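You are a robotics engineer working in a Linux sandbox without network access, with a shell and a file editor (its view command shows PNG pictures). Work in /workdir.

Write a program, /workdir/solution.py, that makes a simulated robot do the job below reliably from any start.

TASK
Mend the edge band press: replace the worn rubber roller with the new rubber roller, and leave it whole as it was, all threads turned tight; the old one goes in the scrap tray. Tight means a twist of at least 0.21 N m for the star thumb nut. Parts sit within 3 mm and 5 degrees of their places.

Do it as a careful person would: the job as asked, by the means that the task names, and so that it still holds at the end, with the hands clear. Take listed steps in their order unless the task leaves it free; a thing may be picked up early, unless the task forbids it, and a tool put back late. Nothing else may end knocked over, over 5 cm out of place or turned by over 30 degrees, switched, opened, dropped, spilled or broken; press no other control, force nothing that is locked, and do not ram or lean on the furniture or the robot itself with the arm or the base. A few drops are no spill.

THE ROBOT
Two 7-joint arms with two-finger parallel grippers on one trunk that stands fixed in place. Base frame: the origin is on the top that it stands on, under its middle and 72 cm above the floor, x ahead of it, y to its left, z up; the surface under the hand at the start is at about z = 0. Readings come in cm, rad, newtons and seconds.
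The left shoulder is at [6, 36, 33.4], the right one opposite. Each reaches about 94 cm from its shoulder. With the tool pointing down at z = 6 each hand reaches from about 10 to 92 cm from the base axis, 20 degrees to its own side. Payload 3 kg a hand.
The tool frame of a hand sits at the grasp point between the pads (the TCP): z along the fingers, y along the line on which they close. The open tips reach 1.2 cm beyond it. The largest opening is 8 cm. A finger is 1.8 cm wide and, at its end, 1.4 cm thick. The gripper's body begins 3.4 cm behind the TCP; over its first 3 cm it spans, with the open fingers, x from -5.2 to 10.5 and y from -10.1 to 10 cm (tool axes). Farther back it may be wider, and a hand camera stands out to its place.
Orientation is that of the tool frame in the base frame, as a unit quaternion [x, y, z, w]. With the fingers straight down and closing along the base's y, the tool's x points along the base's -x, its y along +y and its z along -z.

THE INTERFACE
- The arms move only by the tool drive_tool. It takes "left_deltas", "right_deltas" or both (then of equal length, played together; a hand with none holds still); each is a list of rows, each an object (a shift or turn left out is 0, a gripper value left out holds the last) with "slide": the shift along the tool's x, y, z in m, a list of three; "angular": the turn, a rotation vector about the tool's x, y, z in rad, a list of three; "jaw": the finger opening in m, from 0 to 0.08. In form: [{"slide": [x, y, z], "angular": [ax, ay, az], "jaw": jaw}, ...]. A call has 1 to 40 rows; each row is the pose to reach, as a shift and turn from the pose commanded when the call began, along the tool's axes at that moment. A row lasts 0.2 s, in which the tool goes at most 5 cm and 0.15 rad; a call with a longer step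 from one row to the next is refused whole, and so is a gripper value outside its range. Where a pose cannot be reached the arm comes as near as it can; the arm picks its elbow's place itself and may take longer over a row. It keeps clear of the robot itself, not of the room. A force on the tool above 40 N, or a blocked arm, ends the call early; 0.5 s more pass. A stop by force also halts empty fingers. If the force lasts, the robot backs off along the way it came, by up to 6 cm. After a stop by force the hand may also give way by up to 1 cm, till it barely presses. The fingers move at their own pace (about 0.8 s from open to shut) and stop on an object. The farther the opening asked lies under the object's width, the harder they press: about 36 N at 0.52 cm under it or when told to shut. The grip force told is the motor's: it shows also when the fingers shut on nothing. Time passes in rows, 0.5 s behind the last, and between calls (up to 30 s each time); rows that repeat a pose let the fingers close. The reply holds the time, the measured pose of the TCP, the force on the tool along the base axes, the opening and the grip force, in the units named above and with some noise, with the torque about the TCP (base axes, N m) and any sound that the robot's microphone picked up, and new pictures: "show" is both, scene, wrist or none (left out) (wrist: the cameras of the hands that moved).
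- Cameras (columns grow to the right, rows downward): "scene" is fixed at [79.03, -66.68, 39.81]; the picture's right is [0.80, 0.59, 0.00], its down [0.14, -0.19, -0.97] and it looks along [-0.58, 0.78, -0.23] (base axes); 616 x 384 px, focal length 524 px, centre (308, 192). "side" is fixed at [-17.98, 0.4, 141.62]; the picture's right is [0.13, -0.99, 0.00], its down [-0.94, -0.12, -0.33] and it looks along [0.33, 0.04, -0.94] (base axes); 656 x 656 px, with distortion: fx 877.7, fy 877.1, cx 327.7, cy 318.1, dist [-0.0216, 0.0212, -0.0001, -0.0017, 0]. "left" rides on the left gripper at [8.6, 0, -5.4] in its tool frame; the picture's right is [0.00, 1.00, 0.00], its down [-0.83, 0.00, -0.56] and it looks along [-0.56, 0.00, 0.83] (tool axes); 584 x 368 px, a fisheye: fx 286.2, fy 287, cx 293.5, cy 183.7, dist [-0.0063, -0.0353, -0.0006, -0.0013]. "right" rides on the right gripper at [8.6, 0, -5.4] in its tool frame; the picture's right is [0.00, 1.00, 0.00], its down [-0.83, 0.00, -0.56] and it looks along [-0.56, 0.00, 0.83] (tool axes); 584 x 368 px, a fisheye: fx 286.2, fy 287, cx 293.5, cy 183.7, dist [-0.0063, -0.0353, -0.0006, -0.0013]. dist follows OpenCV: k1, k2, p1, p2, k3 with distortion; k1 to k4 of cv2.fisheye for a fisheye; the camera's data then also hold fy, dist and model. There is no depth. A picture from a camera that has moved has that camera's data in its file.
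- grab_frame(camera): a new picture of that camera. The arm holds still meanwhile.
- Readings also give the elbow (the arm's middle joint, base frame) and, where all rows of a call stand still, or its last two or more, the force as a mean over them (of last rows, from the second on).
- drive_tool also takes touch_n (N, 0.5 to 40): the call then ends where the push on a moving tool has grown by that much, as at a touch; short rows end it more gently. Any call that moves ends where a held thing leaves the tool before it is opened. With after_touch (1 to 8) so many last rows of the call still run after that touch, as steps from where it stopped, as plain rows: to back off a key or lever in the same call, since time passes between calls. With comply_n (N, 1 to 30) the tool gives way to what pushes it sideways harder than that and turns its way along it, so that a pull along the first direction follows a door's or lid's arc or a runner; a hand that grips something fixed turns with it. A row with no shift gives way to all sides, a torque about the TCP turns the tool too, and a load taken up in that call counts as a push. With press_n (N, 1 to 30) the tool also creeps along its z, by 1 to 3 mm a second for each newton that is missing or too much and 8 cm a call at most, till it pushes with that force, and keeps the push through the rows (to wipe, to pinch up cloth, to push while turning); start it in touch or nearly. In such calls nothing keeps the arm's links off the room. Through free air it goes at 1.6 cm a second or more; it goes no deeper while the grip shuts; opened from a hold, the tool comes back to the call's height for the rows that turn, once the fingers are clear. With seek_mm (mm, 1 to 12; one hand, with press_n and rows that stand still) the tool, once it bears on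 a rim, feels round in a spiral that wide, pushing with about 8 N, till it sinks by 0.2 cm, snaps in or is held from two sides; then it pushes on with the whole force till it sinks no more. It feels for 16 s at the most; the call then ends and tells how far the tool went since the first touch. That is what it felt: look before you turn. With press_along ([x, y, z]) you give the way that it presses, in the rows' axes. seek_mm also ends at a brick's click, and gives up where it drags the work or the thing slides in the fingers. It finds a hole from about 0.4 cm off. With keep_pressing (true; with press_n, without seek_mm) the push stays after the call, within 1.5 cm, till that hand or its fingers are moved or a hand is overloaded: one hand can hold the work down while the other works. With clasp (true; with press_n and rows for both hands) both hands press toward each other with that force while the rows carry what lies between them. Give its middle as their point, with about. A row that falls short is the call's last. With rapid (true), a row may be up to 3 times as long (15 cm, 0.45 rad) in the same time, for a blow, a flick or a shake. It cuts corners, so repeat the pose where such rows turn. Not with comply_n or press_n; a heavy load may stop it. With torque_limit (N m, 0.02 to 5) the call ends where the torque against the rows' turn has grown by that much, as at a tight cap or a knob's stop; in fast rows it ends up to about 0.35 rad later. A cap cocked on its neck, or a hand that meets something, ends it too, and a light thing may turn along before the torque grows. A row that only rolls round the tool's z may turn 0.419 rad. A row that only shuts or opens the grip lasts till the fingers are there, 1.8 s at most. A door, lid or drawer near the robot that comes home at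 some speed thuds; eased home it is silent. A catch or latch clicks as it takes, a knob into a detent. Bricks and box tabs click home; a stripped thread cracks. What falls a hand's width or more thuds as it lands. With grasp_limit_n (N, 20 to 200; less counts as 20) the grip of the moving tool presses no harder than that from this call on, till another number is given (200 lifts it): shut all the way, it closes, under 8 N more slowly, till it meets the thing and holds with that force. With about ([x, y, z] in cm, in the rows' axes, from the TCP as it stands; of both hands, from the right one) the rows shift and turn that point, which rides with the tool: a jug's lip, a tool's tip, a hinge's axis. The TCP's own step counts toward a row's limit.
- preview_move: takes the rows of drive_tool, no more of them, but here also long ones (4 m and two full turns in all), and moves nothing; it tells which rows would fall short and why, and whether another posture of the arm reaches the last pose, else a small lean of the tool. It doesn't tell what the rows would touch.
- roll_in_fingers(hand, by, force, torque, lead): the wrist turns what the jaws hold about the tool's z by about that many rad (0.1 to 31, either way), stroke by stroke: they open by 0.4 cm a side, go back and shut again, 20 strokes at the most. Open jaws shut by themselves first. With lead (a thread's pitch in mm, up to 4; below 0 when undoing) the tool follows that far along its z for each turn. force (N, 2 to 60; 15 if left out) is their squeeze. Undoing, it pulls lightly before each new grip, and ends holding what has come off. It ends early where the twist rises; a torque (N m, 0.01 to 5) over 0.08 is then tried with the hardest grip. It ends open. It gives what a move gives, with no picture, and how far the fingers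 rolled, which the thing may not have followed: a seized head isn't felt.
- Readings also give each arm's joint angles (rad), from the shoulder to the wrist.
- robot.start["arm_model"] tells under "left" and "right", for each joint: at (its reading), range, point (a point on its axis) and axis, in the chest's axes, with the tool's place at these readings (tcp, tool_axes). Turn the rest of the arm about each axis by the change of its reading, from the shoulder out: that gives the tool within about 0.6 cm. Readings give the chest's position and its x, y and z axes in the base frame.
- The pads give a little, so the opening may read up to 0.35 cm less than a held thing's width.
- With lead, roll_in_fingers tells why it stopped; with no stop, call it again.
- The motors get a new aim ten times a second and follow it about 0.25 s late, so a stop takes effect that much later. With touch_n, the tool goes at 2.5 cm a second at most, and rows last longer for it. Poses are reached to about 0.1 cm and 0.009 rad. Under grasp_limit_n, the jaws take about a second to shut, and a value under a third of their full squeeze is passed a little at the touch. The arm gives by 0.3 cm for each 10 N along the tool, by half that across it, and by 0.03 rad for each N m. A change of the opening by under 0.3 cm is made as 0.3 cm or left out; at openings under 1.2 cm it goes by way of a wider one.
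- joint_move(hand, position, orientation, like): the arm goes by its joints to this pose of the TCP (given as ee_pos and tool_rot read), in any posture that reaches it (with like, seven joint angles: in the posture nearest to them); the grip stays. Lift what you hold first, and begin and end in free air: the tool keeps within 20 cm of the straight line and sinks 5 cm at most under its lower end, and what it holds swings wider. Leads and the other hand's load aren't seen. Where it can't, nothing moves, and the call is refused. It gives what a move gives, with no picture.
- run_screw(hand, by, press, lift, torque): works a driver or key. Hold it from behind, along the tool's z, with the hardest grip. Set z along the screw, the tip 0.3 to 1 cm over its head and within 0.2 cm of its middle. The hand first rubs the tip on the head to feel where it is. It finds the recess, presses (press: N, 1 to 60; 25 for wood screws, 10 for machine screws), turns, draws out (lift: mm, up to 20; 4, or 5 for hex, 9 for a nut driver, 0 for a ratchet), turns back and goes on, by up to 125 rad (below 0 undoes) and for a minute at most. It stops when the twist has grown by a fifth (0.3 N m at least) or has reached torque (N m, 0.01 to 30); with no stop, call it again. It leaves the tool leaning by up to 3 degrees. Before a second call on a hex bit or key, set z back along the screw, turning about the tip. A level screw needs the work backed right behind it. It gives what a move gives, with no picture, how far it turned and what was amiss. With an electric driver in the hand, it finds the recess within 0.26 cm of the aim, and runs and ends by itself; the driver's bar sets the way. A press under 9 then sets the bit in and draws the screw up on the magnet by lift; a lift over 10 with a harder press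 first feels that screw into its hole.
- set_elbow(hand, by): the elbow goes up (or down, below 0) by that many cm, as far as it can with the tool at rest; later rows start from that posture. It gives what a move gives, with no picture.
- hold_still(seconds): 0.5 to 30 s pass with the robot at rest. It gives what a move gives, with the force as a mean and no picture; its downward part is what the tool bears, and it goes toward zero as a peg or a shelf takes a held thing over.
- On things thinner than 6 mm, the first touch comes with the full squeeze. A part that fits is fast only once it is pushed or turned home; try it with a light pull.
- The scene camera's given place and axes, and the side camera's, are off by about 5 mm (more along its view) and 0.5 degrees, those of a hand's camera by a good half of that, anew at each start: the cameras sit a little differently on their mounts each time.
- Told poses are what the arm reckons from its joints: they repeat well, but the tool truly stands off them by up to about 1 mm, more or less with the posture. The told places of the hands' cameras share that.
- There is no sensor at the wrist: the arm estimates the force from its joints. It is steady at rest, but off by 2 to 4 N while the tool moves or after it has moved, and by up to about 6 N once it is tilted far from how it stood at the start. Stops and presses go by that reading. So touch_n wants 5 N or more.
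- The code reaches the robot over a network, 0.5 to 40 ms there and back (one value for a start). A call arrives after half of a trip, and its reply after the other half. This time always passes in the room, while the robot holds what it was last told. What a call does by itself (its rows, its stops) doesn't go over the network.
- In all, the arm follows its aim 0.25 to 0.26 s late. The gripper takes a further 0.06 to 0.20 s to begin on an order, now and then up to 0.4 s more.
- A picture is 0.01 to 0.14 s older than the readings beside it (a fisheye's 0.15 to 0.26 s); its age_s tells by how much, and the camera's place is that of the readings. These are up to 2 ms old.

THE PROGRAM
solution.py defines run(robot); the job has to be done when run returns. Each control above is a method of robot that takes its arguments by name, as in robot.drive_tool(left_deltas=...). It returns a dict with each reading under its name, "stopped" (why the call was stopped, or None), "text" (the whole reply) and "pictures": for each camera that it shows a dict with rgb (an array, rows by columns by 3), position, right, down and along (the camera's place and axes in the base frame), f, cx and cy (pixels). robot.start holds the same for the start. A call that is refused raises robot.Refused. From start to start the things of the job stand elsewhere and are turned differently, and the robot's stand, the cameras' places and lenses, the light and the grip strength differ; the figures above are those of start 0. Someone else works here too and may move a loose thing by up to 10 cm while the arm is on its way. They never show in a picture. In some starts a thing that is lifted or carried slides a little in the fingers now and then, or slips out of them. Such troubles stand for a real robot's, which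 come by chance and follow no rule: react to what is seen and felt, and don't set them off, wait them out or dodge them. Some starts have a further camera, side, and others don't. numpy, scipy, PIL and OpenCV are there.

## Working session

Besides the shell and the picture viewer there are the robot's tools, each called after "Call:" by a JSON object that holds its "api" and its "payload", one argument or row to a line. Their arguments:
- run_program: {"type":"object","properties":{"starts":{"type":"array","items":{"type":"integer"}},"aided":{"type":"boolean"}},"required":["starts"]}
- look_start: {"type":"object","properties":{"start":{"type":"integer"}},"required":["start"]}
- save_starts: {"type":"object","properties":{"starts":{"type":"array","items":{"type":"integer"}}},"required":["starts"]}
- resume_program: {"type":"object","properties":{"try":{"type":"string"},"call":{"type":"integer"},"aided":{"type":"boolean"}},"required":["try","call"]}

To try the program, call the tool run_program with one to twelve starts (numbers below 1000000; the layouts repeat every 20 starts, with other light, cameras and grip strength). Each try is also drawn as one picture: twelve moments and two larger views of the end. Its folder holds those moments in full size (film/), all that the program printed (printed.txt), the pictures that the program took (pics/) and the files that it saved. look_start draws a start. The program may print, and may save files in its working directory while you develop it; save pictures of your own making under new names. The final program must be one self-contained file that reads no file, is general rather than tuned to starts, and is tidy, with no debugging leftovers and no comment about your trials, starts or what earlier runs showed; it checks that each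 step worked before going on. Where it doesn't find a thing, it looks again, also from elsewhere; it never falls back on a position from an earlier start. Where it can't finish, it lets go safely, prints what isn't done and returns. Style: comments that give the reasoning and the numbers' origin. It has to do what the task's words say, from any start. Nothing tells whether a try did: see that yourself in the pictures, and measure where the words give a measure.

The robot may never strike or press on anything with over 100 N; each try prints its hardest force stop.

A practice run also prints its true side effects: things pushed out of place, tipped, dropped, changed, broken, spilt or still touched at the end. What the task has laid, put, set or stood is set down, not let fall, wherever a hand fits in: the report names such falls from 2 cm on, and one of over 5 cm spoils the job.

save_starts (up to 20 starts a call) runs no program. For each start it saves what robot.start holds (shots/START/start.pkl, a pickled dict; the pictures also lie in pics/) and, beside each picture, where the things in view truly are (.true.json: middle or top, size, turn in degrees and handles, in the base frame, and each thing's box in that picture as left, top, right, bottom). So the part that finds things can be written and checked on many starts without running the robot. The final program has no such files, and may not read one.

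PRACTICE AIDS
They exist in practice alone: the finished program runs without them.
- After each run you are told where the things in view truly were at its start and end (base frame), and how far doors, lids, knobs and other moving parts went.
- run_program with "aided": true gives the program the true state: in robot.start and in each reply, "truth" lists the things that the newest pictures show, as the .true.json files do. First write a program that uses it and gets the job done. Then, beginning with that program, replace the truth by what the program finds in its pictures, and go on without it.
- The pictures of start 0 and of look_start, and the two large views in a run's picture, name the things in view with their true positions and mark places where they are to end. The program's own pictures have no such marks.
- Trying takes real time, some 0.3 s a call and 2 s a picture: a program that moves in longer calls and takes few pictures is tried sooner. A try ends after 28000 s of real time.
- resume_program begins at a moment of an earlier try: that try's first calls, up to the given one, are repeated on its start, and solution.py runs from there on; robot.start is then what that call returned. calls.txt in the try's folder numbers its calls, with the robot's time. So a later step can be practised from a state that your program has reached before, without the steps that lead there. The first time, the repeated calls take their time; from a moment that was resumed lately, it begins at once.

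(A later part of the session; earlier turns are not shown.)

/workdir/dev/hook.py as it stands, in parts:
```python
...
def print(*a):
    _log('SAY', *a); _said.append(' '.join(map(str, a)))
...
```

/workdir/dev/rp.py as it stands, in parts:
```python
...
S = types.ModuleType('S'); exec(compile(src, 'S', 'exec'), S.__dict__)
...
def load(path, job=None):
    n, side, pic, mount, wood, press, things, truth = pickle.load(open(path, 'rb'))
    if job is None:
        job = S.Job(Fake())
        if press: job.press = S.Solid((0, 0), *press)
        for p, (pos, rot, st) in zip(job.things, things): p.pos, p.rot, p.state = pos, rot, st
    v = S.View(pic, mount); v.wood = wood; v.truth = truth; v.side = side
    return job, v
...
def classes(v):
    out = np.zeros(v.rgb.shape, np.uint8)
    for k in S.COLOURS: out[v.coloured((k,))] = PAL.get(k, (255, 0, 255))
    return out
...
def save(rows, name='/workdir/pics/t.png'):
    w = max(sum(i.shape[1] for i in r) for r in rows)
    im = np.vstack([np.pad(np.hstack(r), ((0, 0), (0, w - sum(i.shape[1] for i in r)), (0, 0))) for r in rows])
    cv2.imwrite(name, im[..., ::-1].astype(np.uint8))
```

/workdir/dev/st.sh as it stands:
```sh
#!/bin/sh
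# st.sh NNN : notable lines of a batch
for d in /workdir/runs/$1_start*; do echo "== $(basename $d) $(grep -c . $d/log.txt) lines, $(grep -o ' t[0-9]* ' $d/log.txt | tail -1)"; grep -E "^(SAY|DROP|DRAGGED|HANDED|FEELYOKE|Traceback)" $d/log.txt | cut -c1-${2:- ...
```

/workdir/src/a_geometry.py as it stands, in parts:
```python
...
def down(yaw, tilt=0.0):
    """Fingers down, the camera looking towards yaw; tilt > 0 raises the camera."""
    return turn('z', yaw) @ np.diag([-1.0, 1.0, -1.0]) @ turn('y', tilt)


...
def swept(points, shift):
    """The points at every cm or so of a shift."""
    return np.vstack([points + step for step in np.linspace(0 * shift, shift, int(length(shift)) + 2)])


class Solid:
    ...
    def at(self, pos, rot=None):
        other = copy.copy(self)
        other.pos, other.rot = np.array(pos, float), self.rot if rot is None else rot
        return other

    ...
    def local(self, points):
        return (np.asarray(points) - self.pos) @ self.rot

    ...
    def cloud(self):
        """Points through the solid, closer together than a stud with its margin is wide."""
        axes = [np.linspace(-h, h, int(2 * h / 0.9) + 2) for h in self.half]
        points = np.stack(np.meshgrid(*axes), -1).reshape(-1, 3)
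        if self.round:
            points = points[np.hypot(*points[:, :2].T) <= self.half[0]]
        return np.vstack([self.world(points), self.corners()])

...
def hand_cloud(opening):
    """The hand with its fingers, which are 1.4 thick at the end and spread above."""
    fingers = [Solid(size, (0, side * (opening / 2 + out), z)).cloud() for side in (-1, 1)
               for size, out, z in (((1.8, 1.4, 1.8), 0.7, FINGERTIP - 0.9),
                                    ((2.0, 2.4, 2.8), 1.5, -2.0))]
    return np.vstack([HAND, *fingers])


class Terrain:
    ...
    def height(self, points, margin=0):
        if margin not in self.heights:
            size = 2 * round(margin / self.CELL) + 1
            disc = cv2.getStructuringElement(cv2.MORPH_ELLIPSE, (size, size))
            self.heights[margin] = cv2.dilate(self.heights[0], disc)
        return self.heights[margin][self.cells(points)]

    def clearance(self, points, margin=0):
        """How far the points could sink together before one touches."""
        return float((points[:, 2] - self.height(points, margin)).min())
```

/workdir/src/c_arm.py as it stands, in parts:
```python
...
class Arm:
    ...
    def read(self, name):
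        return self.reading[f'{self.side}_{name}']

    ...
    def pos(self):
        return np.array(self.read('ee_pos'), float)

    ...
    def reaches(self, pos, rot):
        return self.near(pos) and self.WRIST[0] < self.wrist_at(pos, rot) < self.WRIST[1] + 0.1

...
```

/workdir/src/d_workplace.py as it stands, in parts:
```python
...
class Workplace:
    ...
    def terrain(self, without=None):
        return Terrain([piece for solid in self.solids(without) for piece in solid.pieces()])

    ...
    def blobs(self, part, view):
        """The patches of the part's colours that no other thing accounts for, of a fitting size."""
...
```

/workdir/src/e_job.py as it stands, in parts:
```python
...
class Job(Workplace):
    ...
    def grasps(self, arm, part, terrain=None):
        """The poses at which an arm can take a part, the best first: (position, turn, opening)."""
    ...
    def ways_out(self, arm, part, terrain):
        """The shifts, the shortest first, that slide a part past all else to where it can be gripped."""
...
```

```bash
cd /workdir; sed -i 's/grep -E "^(SAY|DROP|DRAGGED|HANDED|FEELYOKE|Traceback)" $d\/log.txt/grep -E "^(SAY|DROP|DRAGGED|HANDED|FEELYOKE|Traceback)" $d\/log.txt | grep -v "slipped out.*XX"/' dev/st.sh; dev/st.sh 023 90
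```

```text
== 023_start20 625 lines,  t1304 
DROP new roller [ 33.  -10.    4.7]
  ~the new roller slipped out of the fingers.
DROP spacer sleeve [25.6 11.5 12.2]
  ~the spacer sleeve slipped out of the fingers.
DROP yoke [30.2 10.1  8.2]
  ~the yoke slipped out of the fingers.
DRAGGED yoke [36.6 14.1  2.2]
DROP brass collar [27.2  1.  12.7]
  ~the brass collar slipped out of the fingers.
SAY The press is mended, and the worn roller is in the scrap tray.
== 023_start26 404 lines,  t806 
DROP star nut [33.7  4.4  6.5]
  ~the star nut slipped out of the fingers.
DROP worn roller [25.1  4.5 14. ]
  ~the worn roller slipped out of the fingers.
      2   ~the worn roller lies where the hand cannot get at it.
DRAGGED worn roller [30.  -0.4  4. ]
      7   ~the worn roller lies where the hand cannot get at it.
SAY Stopped, as a step failed 10 times.  Not done: worn roller put in the scrap tray, new 
== 023_start27 752 lines,  t1508 
DROP new roller [ 33.6 -14.5  11.3]
  ~the new roller slipped out of the fingers.
      2 DRAGGED new roller [ 37.6 -11.6   4. ]
DRAGGED new roller [ 37.7 -11.6   4. ]
  ~there is no room to grip the new roller.
DRAGGED new roller [ 34.8 -11.6   4. ]
DRAGGED new roller [ 34.9 -11.7   4. ]
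DRAGGED new roller [ 35.1 -11.6   4. ]
  ~there is no room to grip the new roller.
      2 DRAGGED new roller [ 35.2 -11.6   4. ]
DRAGGED new roller [ 35.4 -11.6   4. ]
  ~there is no room to grip the new roller.
DRAGGED new roller [ 35.4 -11.6   4. ]
DRAGGED new roller [ 35.6 -11.5   4. ]
DRAGGED new roller [ 35.7 -11.5   4. ]
  ~there is no room to grip the new roller.
DRAGGED new roller [ 35.7 -11.6   4. ]
DRAGGED new roller [ 35.7 -11.5   4. ]
DRAGGED new roller [ 35.8 -11.5   4. ]
  ~there is no room to grip the new roller.
DRAGGED new roller [ 35.8 -11.5   4. ]
DROP star nut [ 40.1 -17.5   7.9]
  ~the star nut slipped out of the fingers.
  ~the star nut lies where the hand cannot get at it.
  ~the star nut slipped out of the fingers.
  ~the right arm refused an order (it found no way there; nothing moved)
DROP finger guard [47.9  3.2  3.1]
  ~the finger guard slipped out of the fingers.
DROP spacer sleeve [34.8 -8.8  7.6]
  ~the spacer sleeve slipped out of the fingers.
DROP yoke [34.7  3.   8.7]
  ~the yoke slipped out of the fingers.
DRAGGED yoke [42.8  3.1  4.6]
      9   ~the yoke lies where the hand cannot get at it.
SAY Stopped, as a step failed 10 times.  Not done: yoke taken off, brass collar taken off,
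== 023_start35 1006 lines,  t2124 
DROP star nut [41.  -7.   6.7]
  ~the star nut slipped out of the fingers.
DROP star nut [41.9 -3.1  5.3]
  ~the star nut slipped out of the fingers.
DROP worn roller [ 45.7 -12.7   7.3]
  ~the worn roller slipped out of the fingers.
DROP new roller [34.2  0.4 12.6]
  ~the new roller slipped out of the fingers.
DROP yoke [40.3 14.8  6.5]
  ~the yoke slipped out of the fingers.
DROP spacer sleeve [36.5 -7.3  7.6]
  ~the spacer sleeve slipped out of the fingers.
DROP finger guard [42.5 14.5  5.1]
  ~the finger guard slipped out of the fingers.
  ~the star nut will not stand.
SAY The press is mended, and the worn roller is in the scrap tray.
== 023_start36 287 lines,  t578 
DROP spacer sleeve [39.9 -9.   5. ]
  ~the spacer sleeve slipped out of the fingers.
DROP spacer sleeve [32.8  3.3 13.6]
  ~the spacer sleeve slipped out of the fingers.
DROP yoke [34.  13.   9.8]
  ~the yoke slipped out of the fingers.
SAY Stopped, as the yoke is not to be found.  Not done: yoke taken off, brass collar taken
== 023_start41 741 lines,  t1239 
DROP new roller [24.2 -0.7  5.6]
  ~the new roller slipped out of the fingers.
DROP star nut [38.   0.1  3.7]
  ~the star nut slipped out of the fingers.
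DROP spacer sleeve [26.  15.7 12.2]
  ~the spacer sleeve slipped out of the fingers.
DROP brass collar [26.9 12.3 12. ]
  ~the brass collar slipped out of the fingers.
DROP worn roller [30.6 -1.4  9.6]
  ~the worn roller slipped out of the fingers.
DROP yoke [22.9 18.1 15.1]
  ~the yoke slipped out of the fingers.
FEELYOKE False askew [22.91 18.08 10.9 ] 0
DRAGGED yoke [36.8 23.6  2.2]
  ~the spacer sleeve did not go on.
  ~the spacer sleeve will not stand.
      8   ~the left arm refused an order (it found no way there; nothing moved).
SAY Stopped, as a step failed 10 times.  Not done: spacer sleeve put on, spacer sleeve put
SAY While clearing the hands: the left arm refused an order (it found no way there; nothin
== 023_start54 818 lines,  t1616 
DROP new roller [36.4 -4.7  4.7]
  ~the new roller slipped out of the fingers.
DROP finger guard [42.3 13.1  3.9]
  ~the finger guard slipped out of the fingers.
DROP spacer sleeve [43.8 -2.5  5.5]
  ~the spacer sleeve slipped out of the fingers.
DROP yoke [31.6 13.  12.9]
  ~the yoke slipped out of the fingers.
FEELYOKE False askew [31.6 13.   4.6] 0
DRAGGED yoke [42.  12.9  2.2]
DRAGGED yoke [47.1 21.9  2.2]
DROP brass collar [44.8 -4.9  5.4]
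  ~the brass collar slipped out of the fingers.
  ~the brass collar lies where the hand cannot get at it.
DRAGGED brass collar [45.   0.6  2.4]
  ~the brass collar slipped out of the fingers.
DRAGGED finger guard [47.8 13.6  2. ]
      2 HANDED left
  ~the finger guard slipped out of the fingers.
SAY The press is mended, and the worn roller is in the scrap tray.
== 023_start58 731 lines,  t1519 
DROP star nut [28.9 18.6 15.3]
  ~the star nut slipped out of the fingers.
DROP spacer sleeve [33.6  5.7  8.8]
  ~the spacer sleeve slipped out of the fingers.
DROP worn roller [42.5 -8.6  8.8]
  ~the worn roller slipped out of the fingers.
  ~the star nut did not go on.
SAY The press is mended, and the worn roller is in the scrap tray.
```

```bash
cd /workdir && cat > dev/lg.sh <<'E'
#!/bin/sh
# lg.sh run from to : shortened log lines
sed -n "$2,$3p" /workdir/runs/$1/log.txt | grep -v "pic right\|pic left" | sed -E 's/ el \[[-0-9, ]*\]//; s/the force on the tool changed by as much.*/TOUCH/; s/array//; s/ drive / /; s/\(None, None\)//; s/, /,/g; s/ z\(-?0.00[0-9] -?0.00[0-9]\)//; s/ +/ /g' | cut -c1-${4:-150}
E
chmod +x dev/lg.sh; grep -n "DROP\|DRAGGED" runs/023_start26/log.txt; n=$(grep -n "DROP worn" runs/023_start26/log.txt | cut -d: -f1); sed -n "$n,\$p" runs/023_start26/log.txt | grep "EXAM\|DRAG\|SAY" | head -16 | cut -c1-190; n=$(grep -n "DRAGGED" runs/023_start26/log.txt | cut -d: -f1); dev/lg.sh 023_start26 $((n-8)) $n
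```

```text
79:DROP star nut [33.7  4.4  6.5]
214:DROP worn roller [25.1  4.5 14. ]
295:DRAGGED worn roller [30.  -0.4  4. ]
SAY Trying again, as the worn roller slipped out of the fingers.
EXAM star nut True level [34.74 -0.64  2.85] lean 0 yaw 9.20 ('TRUE', [34.6, -0.7, 2.9], 0, 124.0, 'err', array([ 0.14,  0.06, -0.05]))
EXAM worn roller True askew [32.61  2.6   4.  ] lean 90 yaw 47.39 ('TRUE', [32.7, 2.7, 4.0], 90, 139.0, 'err', array([-0.09, -0.1 , -0.  ]))
EXAM scrap tray True level [ 27.98 -10.58   3.55] lean 0 yaw -48.50 ('TRUE', [28.1, -10.7, 3.6], 0, 41.0, 'err', array([-0.12,  0.12, -0.05]))
EXAM worn roller True askew [32.77  2.63  4.  ] lean 90 yaw 47.57 ('TRUE', [32.7, 2.7, 4.0], 90, 139.0, 'err', array([ 0.07, -0.07, -0.  ]))
SAY Trying again, as the worn roller lies where the hand cannot get at it.
EXAM scrap tray True level [ 27.9  -10.56   3.55] lean 0 yaw -48.49 ('TRUE', [28.1, -10.7, 3.6], 0, 41.0, 'err', array([-0.2 ,  0.14, -0.05]))
EXAM worn roller False askew [32.77  2.63  4.  ] lean 90 yaw 47.57 ('TRUE', [32.7, 2.7, 4.0], 90, 139.0, 'err', array([ 0.07, -0.07, -0.  ]))
EXAM worn roller True askew [32.51  2.62  4.  ] lean 90 yaw 46.50 ('TRUE', [32.7, 2.7, 4.0], 90, 139.0, 'err', array([-0.19, -0.08, -0.  ]))
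SAY Trying again, as the worn roller lies where the hand cannot get at it.
EXAM scrap tray True level [ 27.89 -10.57   3.55] lean 0 yaw -48.58 ('TRUE', [28.1, -10.7, 3.6], 0, 41.0, 'err', array([-0.21,  0.13, -0.05]))
EXAM worn roller True askew [32.62  2.65  4.  ] lean 90 yaw 49.81 ('TRUE', [32.7, 2.7, 4.0], 90, 139.0, 'err', array([-0.08, -0.05, -0.  ]))
DRAGGED worn roller [30.  -0.4  4. ]
EXAM worn roller True askew [32.42  2.82  4.  ] lean 90 yaw 48.42 ('TRUE', [32.6, 2.9, 4.0], 90, 137.0, 'err', array([-0.18, -0.08, -0.  ]))
SAY Trying again, as the worn roller lies where the hand cannot get at it.
EXAM scrap tray True level [ 27.88 -10.59   3.55] lean 0 yaw -48.39 ('TRUE', [28.1, -10.7, 3.6], 0, 41.0, 'err', array([-0.22,  0.11, -0.05]))
348 t592 r 2 [31.71,2.22,13.71] yaw -150.09 F [0.3,0.8,0.0] gap 0.0 q [0.496,-2.608] 
350 t596 r 19 [32.6,2.62,12.09] yaw 79.61 F [-0.8,0.9,0.5] gap 0.0 q [0.738,-0.367] 
351 t600 r 15 T [32.59,2.64,7.77] yaw 79.70 F [-1.2,0.3,1.4] gap 0.0 q [0.757,-0.319] 
352 t602 r 6 T [32.63,2.65,7.24] yaw 79.77 F [-1.9,-2.0,6.6] gap 0.0 q [0.791,-0.33] 
353 t602 r 5 T [32.62,2.65,7.24] yaw 79.70 F [-0.8,0.2,2.0] gap 0.0 q [0.789,-0.33] TOUCH
354 t604 r 7 T [32.62,2.65,7.24] yaw 79.70 F [-0.9,0.2,1.7] gap 0.0 q [0.789,-0.328] TOUCH
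355 t607 r 12 [30.04,-0.47,7.59] yaw 79.70 F [-0.7,1.0,1.1] gap 0.0 q [0.78,-0.326] 
356 t608 r 2 [30.05,-0.46,9.03] yaw 79.70 F [-0.6,1.1,-0.9] gap 0.0 q [0.766,-0.347] 
DRAGGED worn roller [30. -0.4 4. ]
```

```bash
cd /workdir && n=$(grep -n "DROP new" runs/023_start27/log.txt | cut -d: -f1); dev/lg.sh 023_start27 $n $((n+42)); grep "EXAM new" runs/023_start27/log.txt | cut -c1-170 | sed -n '4,5p;17,22p'
```

```text
DROP new roller [ 33.6 -14.5 11.3]
SAY Trying again,as the new roller slipped out of the fingers.
60 t76 l 2 [33.65,-14.48,11.32] yaw 1.83 F [-0.5,0.4,0.9] gap 5.63 q [1.049,1.108] 
61 t77 l 3 [33.63,-14.49,12.92] yaw 1.83 F [0.9,-0.5,-0.2] gap 5.63 q [1.047,1.108] 
63 t80 l 10 [33.67,-14.49,38.02] yaw 1.72 F [0.9,0.4,-0.1] gap 5.63 q [1.016,1.103] 
65 t85 l 21 [56.02,35.96,54.03] yaw -0.34 F [0.6,0.4,0.0] gap 5.63 q [0.665,0.084] 
66 t86 joint l 0 [55.96,36.03,54.03] yaw 0.23 F [0.7,0.4,0.1] gap 5.63 q [0.663,0.094] 
67 t88 joint r 0 [41.45,-0.7,54.02] yaw 45.18 F [0.4,-0.7,-0.2] gap 8.01 q [0.768,-0.005] 
69 t93 r 16 [32.66,-13.76,13.37] yaw 149.73 F [1.8,-2.2,0.3] gap 8.01 q [0.941,-1.847] 
73 t96 r 5 [30.05,-10.87,13.4] yaw 120.00 F [1.4,-1.7,0.3] gap 8.01 q [0.918,-1.244] 
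77 t101 r 12 [28.64,-13.67,20.57] yaw 44.92 F [0.3,-0.7,0.1] gap 8.01 q [0.719,-0.045] 
BEST 0.97 level
EXAM new roller True askew [ 30.58 -11.68 4. ] lean 90 yaw 0.27 ('TRUE',[30.6,-11.7,4.0],90,-90.0,'err',([-0.02, 0.02,-0. ]))
80 t107 r 2 [28.64,-13.66,20.56] yaw 45.03 F [0.3,-0.6,0.1] gap 0.0 q [0.721,-0.047] 
82 t110 r 9 [30.58,-11.64,14.99] yaw 90.36 z(-0.001 0.578) F [-0.7,-2.1,-1.2] gap 0.0 q [0.73,-2.286] 
83 t115 r 24 T [30.59,-11.68,7.99] yaw 90.28 z(-0.000 0.578) F [-0.8,-1.3,0.6] gap 0.0 q [0.71,-2.712] 
84 t117 r 5 T [30.57,-11.64,7.62] yaw 90.28 z(-0.000 0.578) F [-2.2,-2.5,1.8] gap 0.0 q [0.709,-2.731] TOUCH
85 t118 r 18 [30.89,-11.69,7.6] yaw 90.36 z(-0.004 0.579) F [0.4,-2.0,4.2] gap 0.48 q [0.702,-2.719] the force on the tool passed its limit at 40 N (t
86 t120 r 6 [30.89,-11.7,14.47] yaw 90.36 z(-0.004 0.579) F [-1.5,-0.2,-2.3] gap 0.0 q [0.707,-2.313] 
DRAGGED new roller [ 37.6 -11.6 4. ]
88 t122 r 6 [37.56,-10.71,13.63] yaw 89.84 F [-0.8,-0.8,0.5] gap 0.0 q [0.417,-0.899] 
92 t125 r 4 [30.59,-12.64,17.05] yaw 90.00 F [0.7,-0.7,1.7] gap 0.0 q [0.518,-0.935] 
96 t130 r 12 [29.74,-12.04,16.99] yaw 15.06 F [0.8,-1.1,0.2] gap 0.0 q [0.332,0.297] 
BEST 0.98 level
EXAM new roller True askew [ 30.58 -11.64 4. ] lean 90 yaw 0.42 ('TRUE',[30.6,-11.6,3.9],90,-90.0,'err',([-0.02,-0.04, 0.1 ]))
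99 t135 r 2 [29.73,-12.03,16.99] yaw 15.06 F [0.9,-1.1,0.2] gap 0.0 q [0.332,0.295] 
101 t138 r 13 [30.6,-11.67,14.84] yaw 90.64 z(-0.008 0.574) F [0.5,-0.9,-0.6] gap 0.0 q [0.958,-2.272] 
102 t143 r 23 T [30.59,-11.62,8.12] yaw 90.46 z(-0.006 0.573) F [-1.7,-1.8,1.9] gap 0.0 q [0.948,-2.679] 
103 t145 r 6 T [30.63,-11.58,7.57] yaw 90.46 z(-0.006 0.573) F [0.1,-0.2,-0.4] gap 0.0 q [0.946,-2.704] TOUCH
104 t147 r 18 [31.08,-11.66,7.58] yaw 90.50 z(-0.012 0.572) F [-0.5,-0.7,1.6] gap 0.0 q [0.935,-2.683] the force on the tool passed its limit at 40 N 
105 t149 r 6 [31.02,-11.71,14.47] yaw 90.50 z(-0.012 0.572) F [-0.4,-1.8,-1.5] gap 0.0 q [0.927,-2.283] 
DRAGGED new roller [ 37.6 -11.6 4. ]
107 t151 r 6 [37.6,-10.67,13.68] yaw 89.84 F [-0.5,-4.0,0.4] gap 0.0 q [0.621,-0.902] 
111 t156 r 16 [31.71,-12.09,13.37] yaw -14.93 F [0.5,-0.8,-0.2] gap 0.0 q [0.52,0.951] 
115 t161 r 12 [30.33,-12.66,17.08] yaw 59.90 F [0.5,0.1,-1.2] gap 0.0 q [0.771,-0.279] 
EXAM new roller True askew [ 30.71 -11.66   4.  ] lean 90 yaw 0.49 ('TRUE', [30.8, -11.6, 3.9], 90, -90.0, 'err', array([-0.09, -0.06,  0.1 ]))
EXAM new roller True askew [ 30.82 -11.68   4.  ] lean 90 yaw -179.78 ('TRUE', [30.9, -11.7, 3.9], 90, -90.0, 'err', array([-0.08,  0.02,  0.1 ]))
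EXAM new roller True askew [ 31.68 -11.72   4.  ] lean 90 yaw 2.88 ('TRUE', [31.7, -11.7, 4.0], 90, -88.0, 'err', array([-0.02, -0.02, -0.  ]))
EXAM new roller True askew [ 31.68 -11.75   4.  ] lean 90 yaw 2.79 ('TRUE', [31.7, -11.7, 4.0], 90, -88.0, 'err', array([-0.02, -0.05, -0.  ]))
EXAM new roller True askew [ 31.67 -11.74   4.  ] lean 90 yaw 3.35 ('TRUE', [31.7, -11.7, 4.0], 90, -88.0, 'err', array([-0.03, -0.04, -0.  ]))
EXAM new roller True askew [ 31.82 -11.75   4.  ] lean 90 yaw 3.01 ('TRUE', [31.8, -11.7, 3.9], 90, -87.0, 'err', array([ 0.02, -0.05,  0.1 ]))
EXAM new roller True askew [ 31.76 -11.73   4.  ] lean 90 yaw 2.78 ('TRUE', [31.8, -11.7, 4.0], 90, -87.0, 'err', array([-0.04, -0.03, -0.  ]))
EXAM new roller True askew [ 31.76 -11.72   4.  ] lean 90 yaw 2.57 ('TRUE', [31.8, -11.7, 4.0], 90, -87.0, 'err', array([-0.04, -0.02, -0.  ]))
```

```bash
cd /workdir && n=$(grep -n "DROP yoke" runs/023_start27/log.txt | cut -d: -f1); sed -n "$n,\$p" runs/023_start27/log.txt | grep "EXAM\|DRAG\|BEST" | head -9 | cut -c1-170; n=$(grep -n "DRAGGED yoke" runs/023_start27/log.txt | cut -d: -f1); dev/lg.sh 023_start27 $((n-6)) $n; echo; n=$(grep -n "DROP yoke" runs/023_start36/log.txt | cut -d: -f1); sed -n "$n,\$p" runs/023_start36/log.txt | grep "EXAM\|DRAG\|BEST\|pic" | head -12 | cut -c1-170; grep "EXAM scrap\|DROP worn" runs/023_start26/log.txt | head -4 | cut -c1-150;  grep -h "EXAM finger" runs/023_start27/log.txt | cut -c1-150 | head -3
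```

```text
BEST 0.9 level
EXAM yoke True level [32.85  2.92  4.6 ] lean 0 yaw 1.03 ('TRUE', [32.6, 2.9, 4.2], 0, -90.0, 'err', array([0.25, 0.02, 0.4 ]))
EXAM yoke True level [32.85  2.92  4.6 ] lean 0 yaw 0.93 ('TRUE', [32.6, 2.9, 4.2], 0, -90.0, 'err', array([0.25, 0.02, 0.4 ]))
DRAGGED yoke [42.8  3.1  4.6]
BEST 0.96 level
EXAM yoke True level [34.56  2.99  2.2 ] lean 0 yaw 0.60 ('TRUE', [34.5, 3.0, 2.2], 0, -90.0, 'err', array([ 0.06, -0.01, -0.  ]))
BEST 1.03 level
EXAM finger guard True level [53.88  3.37  2.05] lean 0 yaw 1.85 ('TRUE', [53.9, 3.4, 2.1], 0, -89.0, 'err', array([-0.02, -0.03, -0.05]))
EXAM yoke True level [34.58  3.    2.2 ] lean 0 yaw 0.58 ('TRUE', [34.5, 3.0, 2.2], 0, -90.0, 'err', array([ 0.08,  0.  , -0.  ]))
776 t1272 r 13 T [32.83,2.9,6.82] yaw -178.95 z(-0.579 -0.009) F [-2.0,1.3,0.4] gap 0.0 q [0.553,-2.615] 
777 t1274 r 5 T [32.87,2.93,6.1] yaw -178.95 z(-0.579 -0.009) F [-0.7,-0.8,2.2] gap 0.0 q [0.555,-2.618] 
778 t1275 r 4 T [32.88,2.92,6.1] yaw -178.95 z(-0.579 -0.009) F [-0.8,0.9,1.1] gap 0.0 q [0.553,-2.616] TOUCH
779 t1276 r 6 T [32.87,2.9,6.1] yaw -178.95 z(-0.579 -0.009) F [-1.8,-0.7,-2.0] gap 0.0 q [0.552,-2.616] TOUCH
780 t1281 r 23 [42.85,3.21,3.36] yaw -178.84 z(-0.543 -0.009) F [-7.9,0.3,11.9] gap 0.0 q [0.51,-2.63] 
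781 t1283 r 5 [43.01,3.1,7.56] yaw -178.95 z(-0.574 -0.009) F [-0.6,0.8,0.3] gap 0.0 q [0.48,-2.62] 
DRAGGED yoke [42.8 3.1 4.6]

257 pic right
261 pic right
265 pic right
269 pic right
BEST 0.42 askew
EXAM yoke False askew [31.71 12.66  4.6 ] lean 0 yaw 0.06 ('TRUE', [31.9, 12.9, 4.2], 0, -90.0, 'err', array([-0.19, -0.24,  0.4 ]))
273 pic right
277 pic right
281 pic right
BEST 0.54 askew
EXAM yoke False askew [31.86 12.67  4.6 ] lean 0 yaw 0.52 ('TRUE', [31.9, 12.9, 4.2], 0, -90.0, 'err', array([-0.04, -0.23,  0.4 ]))
285 pic right
EXAM scrap tray True level [27.05 -7.29  3.55] lean 0 yaw -38.67 ('TRUE', [27.2, -7.4, 3.6], 0, 51.0, 'err', array([-0.15,  0.11, -0.05]))
DROP worn roller [25.1  4.5 14. ]
EXAM scrap tray True level [ 27.98 -10.58   3.55] lean 0 yaw -48.50 ('TRUE', [28.1, -10.7, 3.6], 0, 41.0, 'err', array([-0.12,  0.12, -0.05]))
EXAM scrap tray True level [ 27.9  -10.56   3.55] lean 0 yaw -48.49 ('TRUE', [28.1, -10.7, 3.6], 0, 41.0, 'err', array([-0.2 ,  0.14, -0.05]))
EXAM finger guard True level [47.84  3.11  2.05] lean 0 yaw 0.57 ('TRUE', [47.8, 3.1, 2.1], 0, -90.0, 'err', array([ 0.04,  0.01, -0.05]))
EXAM finger guard True level [47.86  3.09  2.05] lean 0 yaw 0.49 ('TRUE', [47.8, 3.1, 2.1], 0, -90.0, 'err', array([ 0.06, -0.01, -0.05]))
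EXAM finger guard True level [53.88  3.37  2.05] lean 0 yaw 1.85 ('TRUE', [53.9, 3.4, 2.1], 0, -89.0, 'err', array([-0.02, -0.03, -0.05]))
```

```bash
cd /workdir && cat > dev/drags.py <<'E'
import sys,glob,re
for d in sorted(glob.glob(f'/workdir/runs/{sys.argv[1]}_start*')):
    L=open(d+'/log.txt').read().split('\n')
    for i,l in enumerate(L):
        if l.startswith('DRAGGED'):
            name=l[8:l.index('[')].strip()
            if 'roller' in name: continue
            tr=lambda x: x[x.index("'TRUE',")+7:x.index(", 'err'")] if 'TRUE' in x else '?'
            b=next((tr(x) for x in L[i::-1] if x.startswith('EXAM '+name)),'?'); a=next((tr(x) for x in L[i:] if x.startswith('EXAM '+name)),'?')
            f=lambda x: x[x.index('['):x.index('gap')]
            print(d[-7:],name,b,'->',a,'\n    ',f(L[i-3]),'\n    ',f(L[i-2]))
E
python dev/drags.py 023
```

```text
start20 yoke  [31.3, 9.6, 2.2], 180, -93.0 ->  [36.5, 14.1, 2.2], 180, -94.0 
     [31.41, 9.6, 3.84] yaw -168.64 z(-0.001 -0.006) F [0.1, 0.1, 0.6]  
     [36.69, 14.26, 3.8] yaw -168.75 z(0.000 -0.002) F [-1.7, -1.2, 10.6] 
start27 yoke  [32.6, 2.9, 4.2], 0, -90.0 ->  [34.5, 3.0, 2.2], 0, -90.0 
     [32.87, 2.9, 6.1] yaw -178.95 z(-0.579 -0.009) F [-1.8, -0.7, -2.0]  
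     [42.85, 3.21, 3.36] yaw -178.84 z(-0.543 -0.009) F [-7.9, 0.3, 11.9] 
start41 yoke  [31.9, 18.6, 2.2], 180, -90.0 ->  [36.8, 23.6, 2.2], 180, -90.0 
     [31.96, 18.67, 3.84] yaw 165.75 z(-0.001 0.004) F [0.8, -0.4, 2.4]  
     [36.84, 23.71, 3.83] yaw 165.75 z(0.001 0.006) F [-4.0, -0.7, 14.2] 
start54 yoke  [38.1, 12.9, 2.2], 180, -90.0 ->  [43.2, 21.1, 2.2], 180, -79.0 
     [38.0, 12.78, 3.04] yaw 149.73 z(-0.001 -0.004) F [0.0, -0.7, 0.3]  
     [41.44, 13.09, 3.06] yaw 149.98 z(-0.001 -0.002) F [0.3, 0.7, 0.4] 
start54 yoke  [43.2, 21.1, 2.2], 180, -79.0 ->  [47.2, 21.8, 2.2], 180, -86.0 
     [43.17, 21.22, 3.84] yaw 11.25 z(0.002 0.004) F [0.2, -0.5, -0.8]  
     [47.03, 22.11, 3.86] yaw 11.14 z(0.002 0.004) F [-5.6, -0.9, 12.5] 
start54 brass collar  [42.3, -2.3, 2.4], 0, -43.0 ->  [45.0, 0.6, 2.4], 0, -43.0 
     [42.13, -1.93, 4.47] yaw 121.79 z(-0.174 0.287) F [0.9, 0.7, 1.8]  
     [44.86, 0.96, 4.48] yaw 121.71 z(-0.175 0.285) F [-2.8, -3.2, 11.4] 
start54 finger guard  [51.9, 13.9, 2.1], 0, -85.0 ->  [48.0, 13.5, 2.1], 0, -88.0 
     [51.89, 13.99, 3.56] yaw 4.82 z(0.006 0.002) F [0.3, -0.1, 0.3]  
     [48.11, 13.73, 3.57] yaw 4.70 z(0.010 0.006) F [3.8, -0.6, 12.7] 
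```

```bash
cd /workdir && cat > /tmp/a.py <<'E'
import sys,os,time; sys.path.insert(0,'/workdir/dev')
from rp import *
np.set_printoptions(precision=2,suppress=True)
f=sorted(glob.glob('/workdir/runs/023_start27/v*.pkl'))[-1]
job,v=load(f)
for p in job.things: print(p.name,job.press.local(p.pos),p.state)
part=job.yoke; arm=job.right; T=job.terrain(part)
print(list(job.ways_out(arm,part,T)))
cl=part.cloud(); print(T.clearance(cl))
for d in (3,6,9):
    g=part.at(part.pos+(d,0,0)); print(d,len(job.grasps(arm,g,T)),T.clearance(S.swept(cl,np.array([d+1.,0,0]))))
j,v1=load('/workdir/runs/023_start36/v0265.pkl'); j,v2=load('/workdir/runs/023_start36/v0269.pkl')
rows=[]
for v in (v1,v2):
    a=v.rgb[:260].astype(np.uint8).copy(); b=classes(v)[:260]
    for bl in j.blobs(j.yoke,v): b[bl.mask[:260]>0]=b[bl.mask[:260]>0]*0.5+(127,0,127)
    rows.append([a,b])
save(rows)
E
python /tmp/a.py
```

```text
star nut [ 15.76 -24.86   2.85] level
star nut [ 16.5  -17.95   2.85] level
finger guard [25.99  0.19  2.05] level
spacer sleeve [ 12.1  -21.96   2.7 ] level
spacer sleeve [ 12.51 -32.     3.05] askew
yoke [ 6.66 -0.03  2.2 ] level
brass collar [0.  0.  8.8] seated
worn roller [0.  0.  6.2] seated
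new roller [ 11.01 -16.95   3.8 ] level
scrap tray [  2.05 -24.42   3.55] askew
[array([7.  , 0.07, 0.  ]), array([10. ,  0.1,  0. ]), array([7.  , 7.14, 0.  ])]
-1.6830981053317373e-13
3 0 -1.6830981053317373e-13
6 3 -1.6830981053317373e-13
9 3 -1.6830981053317373e-13
```

View /workdir/pics/t.png

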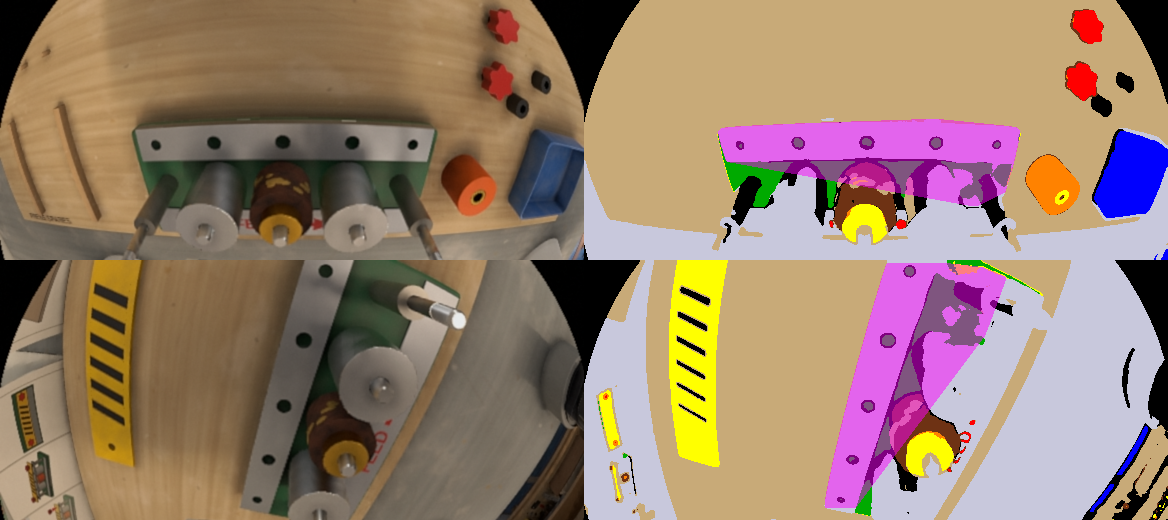

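```bash
cd /workdir && cat > /tmp/a.py <<'E'
import sys,os,time; sys.path.insert(0,'/workdir/dev')
from rp import *
np.set_printoptions(precision=2,suppress=True)
f=sorted(glob.glob('/workdir/runs/023_start27/v*.pkl'))[-1]
job,v=load(f)
part=job.yoke; arm=job.right; T=job.terrain(part)
top = np.r_[part.pos[:2], part.top(*part.pos[:2, None])]; print(top)
shift=np.array([7.,0,0])
for tilt in (0,-20,20,-35,35):
  for yaw in (0,180):
    rot=S.down(yaw,tilt); pos=top-rot@(-0.9*np.sign(tilt),0,S.FINGERTIP); hand=S.swept(pos+S.hand_cloud(0)@rot.T,shift)
    gap=hand[:,2]-T.height(hand,0.2); print(tilt,yaw,arm.reaches(pos,rot),arm.reaches(pos+shift,rot),round(gap.min(),2),job.press.local(hand[gap.argmin()]))
j,v1=load('/workdir/runs/023_start36/v0265.pkl'); j,v2=load('/workdir/runs/023_start36/v0269.pkl')
for v,pts in ((v1,((245,172),(315,175),(385,172),(170,170),(410,175),(245,200),(120+400,80),(517,103))),(v2,((390,40),(375,70),(340,100),(325,120),(305,150),(420,70)))):
    for x,y in pts: print((x,y),v.rgb[y,x],v.tint[y,x]-v.wood)
E
python /tmp/a.py
```

```text
[34.55  2.98  2.6 ]
0 0 True True -2.21 [-0.27  0.03  8.29]
0 180 True True -1.41 [1.46 0.37 7.99]
-20 0 True True -5.52 [0.08 0.02 4.98]
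-20 180 True True -0.98 [4.98 1.39 3.22]
20 0 True True -0.98 [ 4.96 -1.41  3.22]
20 180 True True -3.21 [0.78 1.1  6.19]
-35 0 True True -8.2 [-0.19  0.02  2.3 ]
-35 180 True True -0.57 [5.19 1.38 3.63]
35 0 True True -0.57 [ 5.17 -1.42  3.63]
35 180 True True -5.95 [0.05 0.38 4.55]
(245, 172) [28. 41. 27.] [-0.56 -0.01 -1.07]
(315, 175) [32. 44. 29.] [-0.52  0.   -1.  ]
(385, 172) [63. 76. 55.] [-0.4   0.06 -0.49]
(170, 170) [47. 68. 44.] [-0.58 -0.04 -0.59]
(410, 175) [64. 81. 58.] [-0.43  0.05 -0.44]
(245, 200) [39. 50. 34.] [-0.47 -0.02 -0.9 ]
(520, 80) [153. 122.  85.] [-0.    0.02 -0.04]
(517, 103) [31. 24. 18.] [-0.03  0.13 -1.48]
(390, 40) [43. 45. 35.] [-0.26  0.12 -0.86]
(375, 70) [48. 64. 45.] [-0.5   0.02 -0.54]
(340, 100) [59. 58. 55.] [-0.21  0.3  -0.62]
(325, 120) [24. 35. 22.] [-0.57 -0.04 -1.09]
(305, 150) [7. 8. 3.] [-0.29 -0.05 -2.06]
(420, 70) [177. 164. 151.] [-0.14  0.28  0.36]
```

```bash
cd /workdir && n=$(grep -n -m1 "REFUSED" runs/023_start41/log.txt | cut -d: -f1); sed -n "$((n-7)),$((n+2))p" runs/023_start41/log.txt | cut -c1-170; echo; n=$(grep -n -m1 "REFUSED" runs/023_start27/log.txt | cut -d: -f1); sed -n "$((n-4)),$((n+4))p" runs/023_start27/log.txt | cut -c1-170; echo;  n=$(grep -n -m1 "spacer sleeve did not go" runs/023_start41/log.txt | cut -d: -f1); sed -n "$((n-22)),\$p" runs/023_start41/log.txt | grep "EXAM\|LOWER\|INHAND\|SAY\|BEST" | cut -c1-150 | head -24
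```

```text
803 t1227 drive l 18  [15.45, -27.48, 21.7] yaw -149.84 z(-0.001 0.004) F [-0.8, -1.2, -1.2] gap 5.84 q [1.115, -1.08] el [12, 17, 59]  
805 pic left
EXAM spacer sleeve False askew [ 11.21 -29.73   0.9 ] lean 0 yaw -89.35 ('TRUE', [34.8, -4.7, 2.7], 0, -12.0, 'err', array([-23.59, -25.03,  -1.8 ]))
806 preview row 3: the arm would meet the other arm; short by 1.6 cm and 0.0 rad; no clear posture reaches the last pose f
807 preview row 3: the arm would meet the other arm; short by 1.6 cm and 0.0 rad; no clear posture reaches the last pose f
808 preview row 3: the arm would meet the other arm; short by 1.7 cm and 0.0 rad; no clear posture reaches the last pose f
809 preview row 10: the arm would meet the other arm; short by 0.5 cm and 0.0 rad; no clear posture reaches the last pose 
810 joint_move REFUSED it found no way there; nothing moved
SAY Trying again, as the left arm refused an order (it found no way there; nothing moved).
811 t1230 drive l 2  [15.44, -27.54, 21.7] yaw -149.62 z(-0.001 0.004) F [0.0, -1.6, -0.8] gap 5.84 q [1.117, -1.079] el [12, 17, 59]  

597 t1027 drive r 2 T [27.93, 2.95, 13.05] yaw 90.65 z(-0.003 0.008) F [0.6, -2.9, 1.3] gap 6.75 q [0.641, -0.475] el [12, -27, 64]  
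598 t1028 drive r 2  [27.92, 2.95, 13.06] yaw 90.65 z(-0.003 0.008) F [0.5, -2.9, 1.3] gap 5.13 q [0.641, -0.476] el [12, -27, 64]  
599 t1030 drive r 6 T [27.9, 2.9, 15.53] yaw 90.65 z(-0.003 0.008) F [0.8, -1.7, -4.6] gap 5.13 q [0.637, -0.522] el [11, -28, 65]  
601 t1037 drive r 32  [41.85, -17.96, 36.04] yaw 89.84 z(0.003 -0.003) F [0.1, -1.7, -0.9] gap 5.13 q [0.417, -1.117] el [-1, -39, 65]  
602 joint_move REFUSED it found no way there; nothing moved
603 t1038 drive l 2  [56.03, 35.98, 54.0] yaw 0.23 z(0.000 -0.002) F [0.1, -0.1, 0.2] gap 8.01 q [0.627, 0.086] el [9, 39, 66]  
SAY Trying again, as the right arm refused an order (it found no way there; nothing moved).
604 t1040 drive r 6 T [41.85, -17.95, 38.62] yaw 89.84 z(0.006 -0.003) F [0.1, -1.7, -3.6] gap 5.13 q [0.417, -1.117] el [-1, -39, 65]  
606 t1048 drive r 37  [47.85, 3.07, 6.1] yaw 90.65 z(-0.001 0.013) F [-1.6, -2.8, -1.3] gap 5.13 q [0.616, -0.757] el [24, -22, 57]  

EXAM spacer sleeve True level [30.73 -4.02  2.7 ] lean 0 yaw 26.70 ('TRUE', [30.9, -4.0, 2.8], 90, -171.0, 'err', array([-0.17, -0.02, -0.1 ]))
LOWER spacer sleeve False [-0.16  0.12  3.49]
SAY Trying again, as the spacer sleeve did not go on.
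INHAND release spacer sleeve [-0.08  0.04 -0.11] tilt 89
BEST 0.65 level
EXAM spacer sleeve True askew [33.12  0.34  2.8 ] lean 90 yaw 65.37 ('TRUE', [33.1, 0.3, 2.8], 90, 160.0, 'err', array([ 0.02,  0.04, -0.  ]))
INHAND release spacer sleeve [ 0.23  0.02 -0.03] tilt 90
BEST 0.93 level
EXAM spacer sleeve True askew [30.93  0.88  2.8 ] lean 90 yaw 79.68 ('TRUE', [30.9, 0.9, 2.8], 90, 171.0, 'err', array([ 0.03, -0.02, -0.  ]))
INHAND release spacer sleeve [-0.05  0.04  0.  ] tilt 90
BEST 0.94 level
EXAM spacer sleeve True askew [31.02  1.14  2.8 ] lean 90 yaw 82.74 ('TRUE', [31.0, 1.1, 2.8], 90, 171.0, 'err', array([ 0.02,  0.04, -0.  ]))
INHAND release spacer sleeve [-0.01  0.06 -0.03] tilt 90
BEST 0.98 level
EXAM spacer sleeve True askew [31.66  1.1   2.8 ] lean 90 yaw 83.27 ('TRUE', [31.7, 1.0, 2.8], 90, 170.0, 'err', array([-0.04,  0.1 , -0.  ]))
INHAND release spacer sleeve [0.03 0.03 0.02] tilt 90
BEST 0.95 level
EXAM spacer sleeve True askew [30.14  1.2   2.8 ] lean 90 yaw 80.83 ('TRUE', [30.2, 1.1, 2.8], 90, 170.0, 'err', array([-0.06,  0.1 , -0.  ]))
INHAND release spacer sleeve [ 0.05  0.   -0.02] tilt 90
SAY Trying again, as the spacer sleeve will not stand.
BEST 0.59 level
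EXAM spacer sleeve False askew [30.91  1.15  2.78] lean 90 yaw 80.33 ('TRUE', [30.9, 1.1, 2.8], 90, 170.0, 'err', array([ 0.01,  0.05, -0.02]))
BEST 0.56 level
EXAM spacer sleeve False askew [31.03  1.14  2.7 ] lean 0 yaw -7.56 ('TRUE', [30.9, 1.1, 2.8], 90, 170.0, 'err', array([ 0.13,  0.04, -0.1 ]))
```

```bash
cd /workdir && n=$(grep -n "EXAM spacer sleeve True askew \[33.12" runs/023_start41/log.txt | cut -d: -f1); dev/lg.sh 023_start41 $n $((n+16)); grep -n -B40 "LOWER spacer sleeve False" runs/023_start41/log.txt | grep "EXAM\|BEST\|INHAND" | cut -c1-150; grep -n "EXAM spacer\|INHAND release spacer" runs/023_start41/log.txt | head -7 | cut -c1-150; echo; n=$(grep -n -m1 "nut will not stand" runs/023_start35/log.txt | cut -d: -f1); sed -n "$((n-150)),$((n+40))p" runs/023_start35/log.txt | grep "EXAM\|INHAND\|SAY" | cut -c1-130
```

```text
EXAM spacer sleeve True askew [33.12 0.34 2.8 ] lean 90 yaw 65.37 ('TRUE',[33.1,0.3,2.8],90,160.0,'err',([ 0.02, 0.04,-0. ]))
658 t1048 r 2 [33.37,1.26,11.93] yaw 74.72 F [0.6,0.8,-0.9] gap 2.81 q [0.391,-0.22] 
660 t1049 r 3 [33.1,0.4,8.51] yaw 65.60 F [-0.8,2.7,0.3] gap 2.81 q [0.449,-0.005] 
661 t1052 r 10 T [33.08,0.31,4.0] yaw 65.60 F [-0.7,-0.1,-0.2] gap 2.81 q [0.538,0.098] 
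662 t1053 r 2 T [33.14,0.36,3.63] yaw 65.09 F [0.8,0.7,-0.3] gap 2.81 q [0.562,0.126] 
663 t1054 r 2 T [33.16,0.35,3.41] yaw 65.09 F [1.1,1.9,-0.5] gap 2.81 q [0.552,0.115] 
664 t1055 r 2 [33.16,0.34,3.4] yaw 65.09 F [1.1,1.9,-0.5] gap 1.88 q [0.552,0.115] 
665 t1056 r 2 T [33.12,0.35,4.0] yaw 65.09 F [-0.6,1.1,-1.4] gap 1.88 q [0.539,0.105] 
667 t1058 r 8 [30.93,1.15,4.25] yaw 80.18 F [-0.2,0.3,-0.5] gap 1.88 q [0.536,-0.052] 
668 t1059 r 2 T [30.94,1.15,3.76] yaw 80.18 F [0.1,0.0,1.0] gap 1.88 q [0.548,-0.04] 
669 t1061 r 6 T [30.96,1.14,3.37] yaw 80.18 F [0.1,0.6,0.9] gap 1.88 q [0.557,-0.031] TOUCH
INHAND release spacer sleeve [ 0.23 0.02 -0.03] tilt 90
671 t1062 r 2 [30.96,1.14,3.37] yaw 80.18 F [0.2,0.9,0.0] gap 3.46 q [0.557,-0.031] 
672 t1064 r 5 [30.9,1.07,8.63] yaw 80.18 F [0.2,2.3,-1.0] gap 3.46 q [0.429,-0.173] 
674 t1065 r 3 [30.96,2.35,11.96] yaw 90.16 F [0.1,0.0,-0.6] gap 3.46 q [0.354,-0.426] 
505-INHAND release yoke [0.   0.01 0.03] tilt 180
517-EXAM spacer sleeve True level [30.73 -4.02  2.7 ] lean 0 yaw 26.70 ('TRUE', [30.9, -4.0, 2.8], 90, -171.0, 'err', array([-0.17, -0.02, -0.1 ]))
156:INHAND release spacer sleeve [ 0.13  0.02 -0.02] tilt 0
184:EXAM spacer sleeve True askew [38.85 25.94  2.8 ] lean 68 yaw -25.97 ('TRUE', [39.0, 25.8, 2.8], 90, -124.0, 'err', array([-0.15,  0.14,  0.  ]))
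190:EXAM spacer sleeve True askew [38.87 25.93  2.44] lean 6 yaw 5.77 ('TRUE', [39.0, 25.8, 2.8], 90, -124.0, 'err', array([-0.13,  0.13, -0.36]))
202:INHAND release spacer sleeve [ 0.17  0.01 -0.37] tilt 90
517:EXAM spacer sleeve True level [30.73 -4.02  2.7 ] lean 0 yaw 26.70 ('TRUE', [30.9, -4.0, 2.8], 90, -171.0, 'err', array([-0.17, -0.02, -0.1 ]))
538:INHAND release spacer sleeve [-0.08  0.04 -0.11] tilt 89
554:EXAM spacer sleeve True askew [33.12  0.34  2.8 ] lean 90 yaw 65.37 ('TRUE', [33.1, 0.3, 2.8], 90, 160.0, 'err', array([ 0.02,  0.04, -0.  ]))

EXAM star nut True level [43.38 -0.2   2.85] lean 0 yaw 2.03 ('TRUE', [43.4, -0.1, 2.9], 0, -166.0, 'err', array([-0.02, -0.1 , -0
EXAM star nut True askew [43.27 -7.86  2.95] lean 162 yaw 60.59 ('TRUE', [43.1, -7.9, 2.9], 180, 12.0, 'err', array([0.17, 0.04, 0
EXAM star nut True askew [43.17 -8.02  2.85] lean 180 yaw 13.58 ('TRUE', [43.1, -7.9, 2.9], 180, 12.0, 'err', array([ 0.07, -0.12,
INHAND release star nut [-0.01  0.05  0.  ] tilt 130
EXAM star nut True askew [36.81 -5.81  2.85] lean 180 yaw 0.60 ('TRUE', [36.8, -5.8, 2.9], 180, -29.0, 'err', array([ 0.01, -0.01,
INHAND release star nut [ 0.06 -0.05  0.01] tilt 130
EXAM star nut True askew [36.86 -4.4   2.67] lean 147 yaw 3.51 ('TRUE', [36.6, -4.4, 2.9], 180, -28.0, 'err', array([ 0.26,  0.  ,
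INHAND release star nut [ 0.28  0.02 -0.21] tilt 130
EXAM star nut True askew [36.63 -5.27  2.9 ] lean 149 yaw -14.29 ('TRUE', [36.4, -5.4, 2.9], 180, -25.0, 'err', array([0.23, 0.13,
INHAND release star nut [-0.27 -0.06 -0.15] tilt 105
EXAM star nut True askew [38.46 -4.93  3.45] lean 91 yaw 39.94 ('TRUE', [38.3, -5.0, 3.4], 90, -50.0, 'err', array([0.16, 0.07, 0.
INHAND release star nut [0.08 0.05 0.11] tilt 79
SAY Trying again, as the star nut will not stand.
EXAM star nut True askew [37.78 -5.3   3.5 ] lean 91 yaw 29.40 ('TRUE', [37.6, -5.3, 3.4], 90, -61.0, 'err', array([0.18, 0.  , 0.
INHAND release star nut [-0.11  0.03  0.13] tilt 75
EXAM star nut True askew [37.66 -5.53  3.45] lean 89 yaw 30.97 ('TRUE', [37.5, -5.5, 3.4], 90, -61.0, 'err', array([ 0.16, -0.03, 
```

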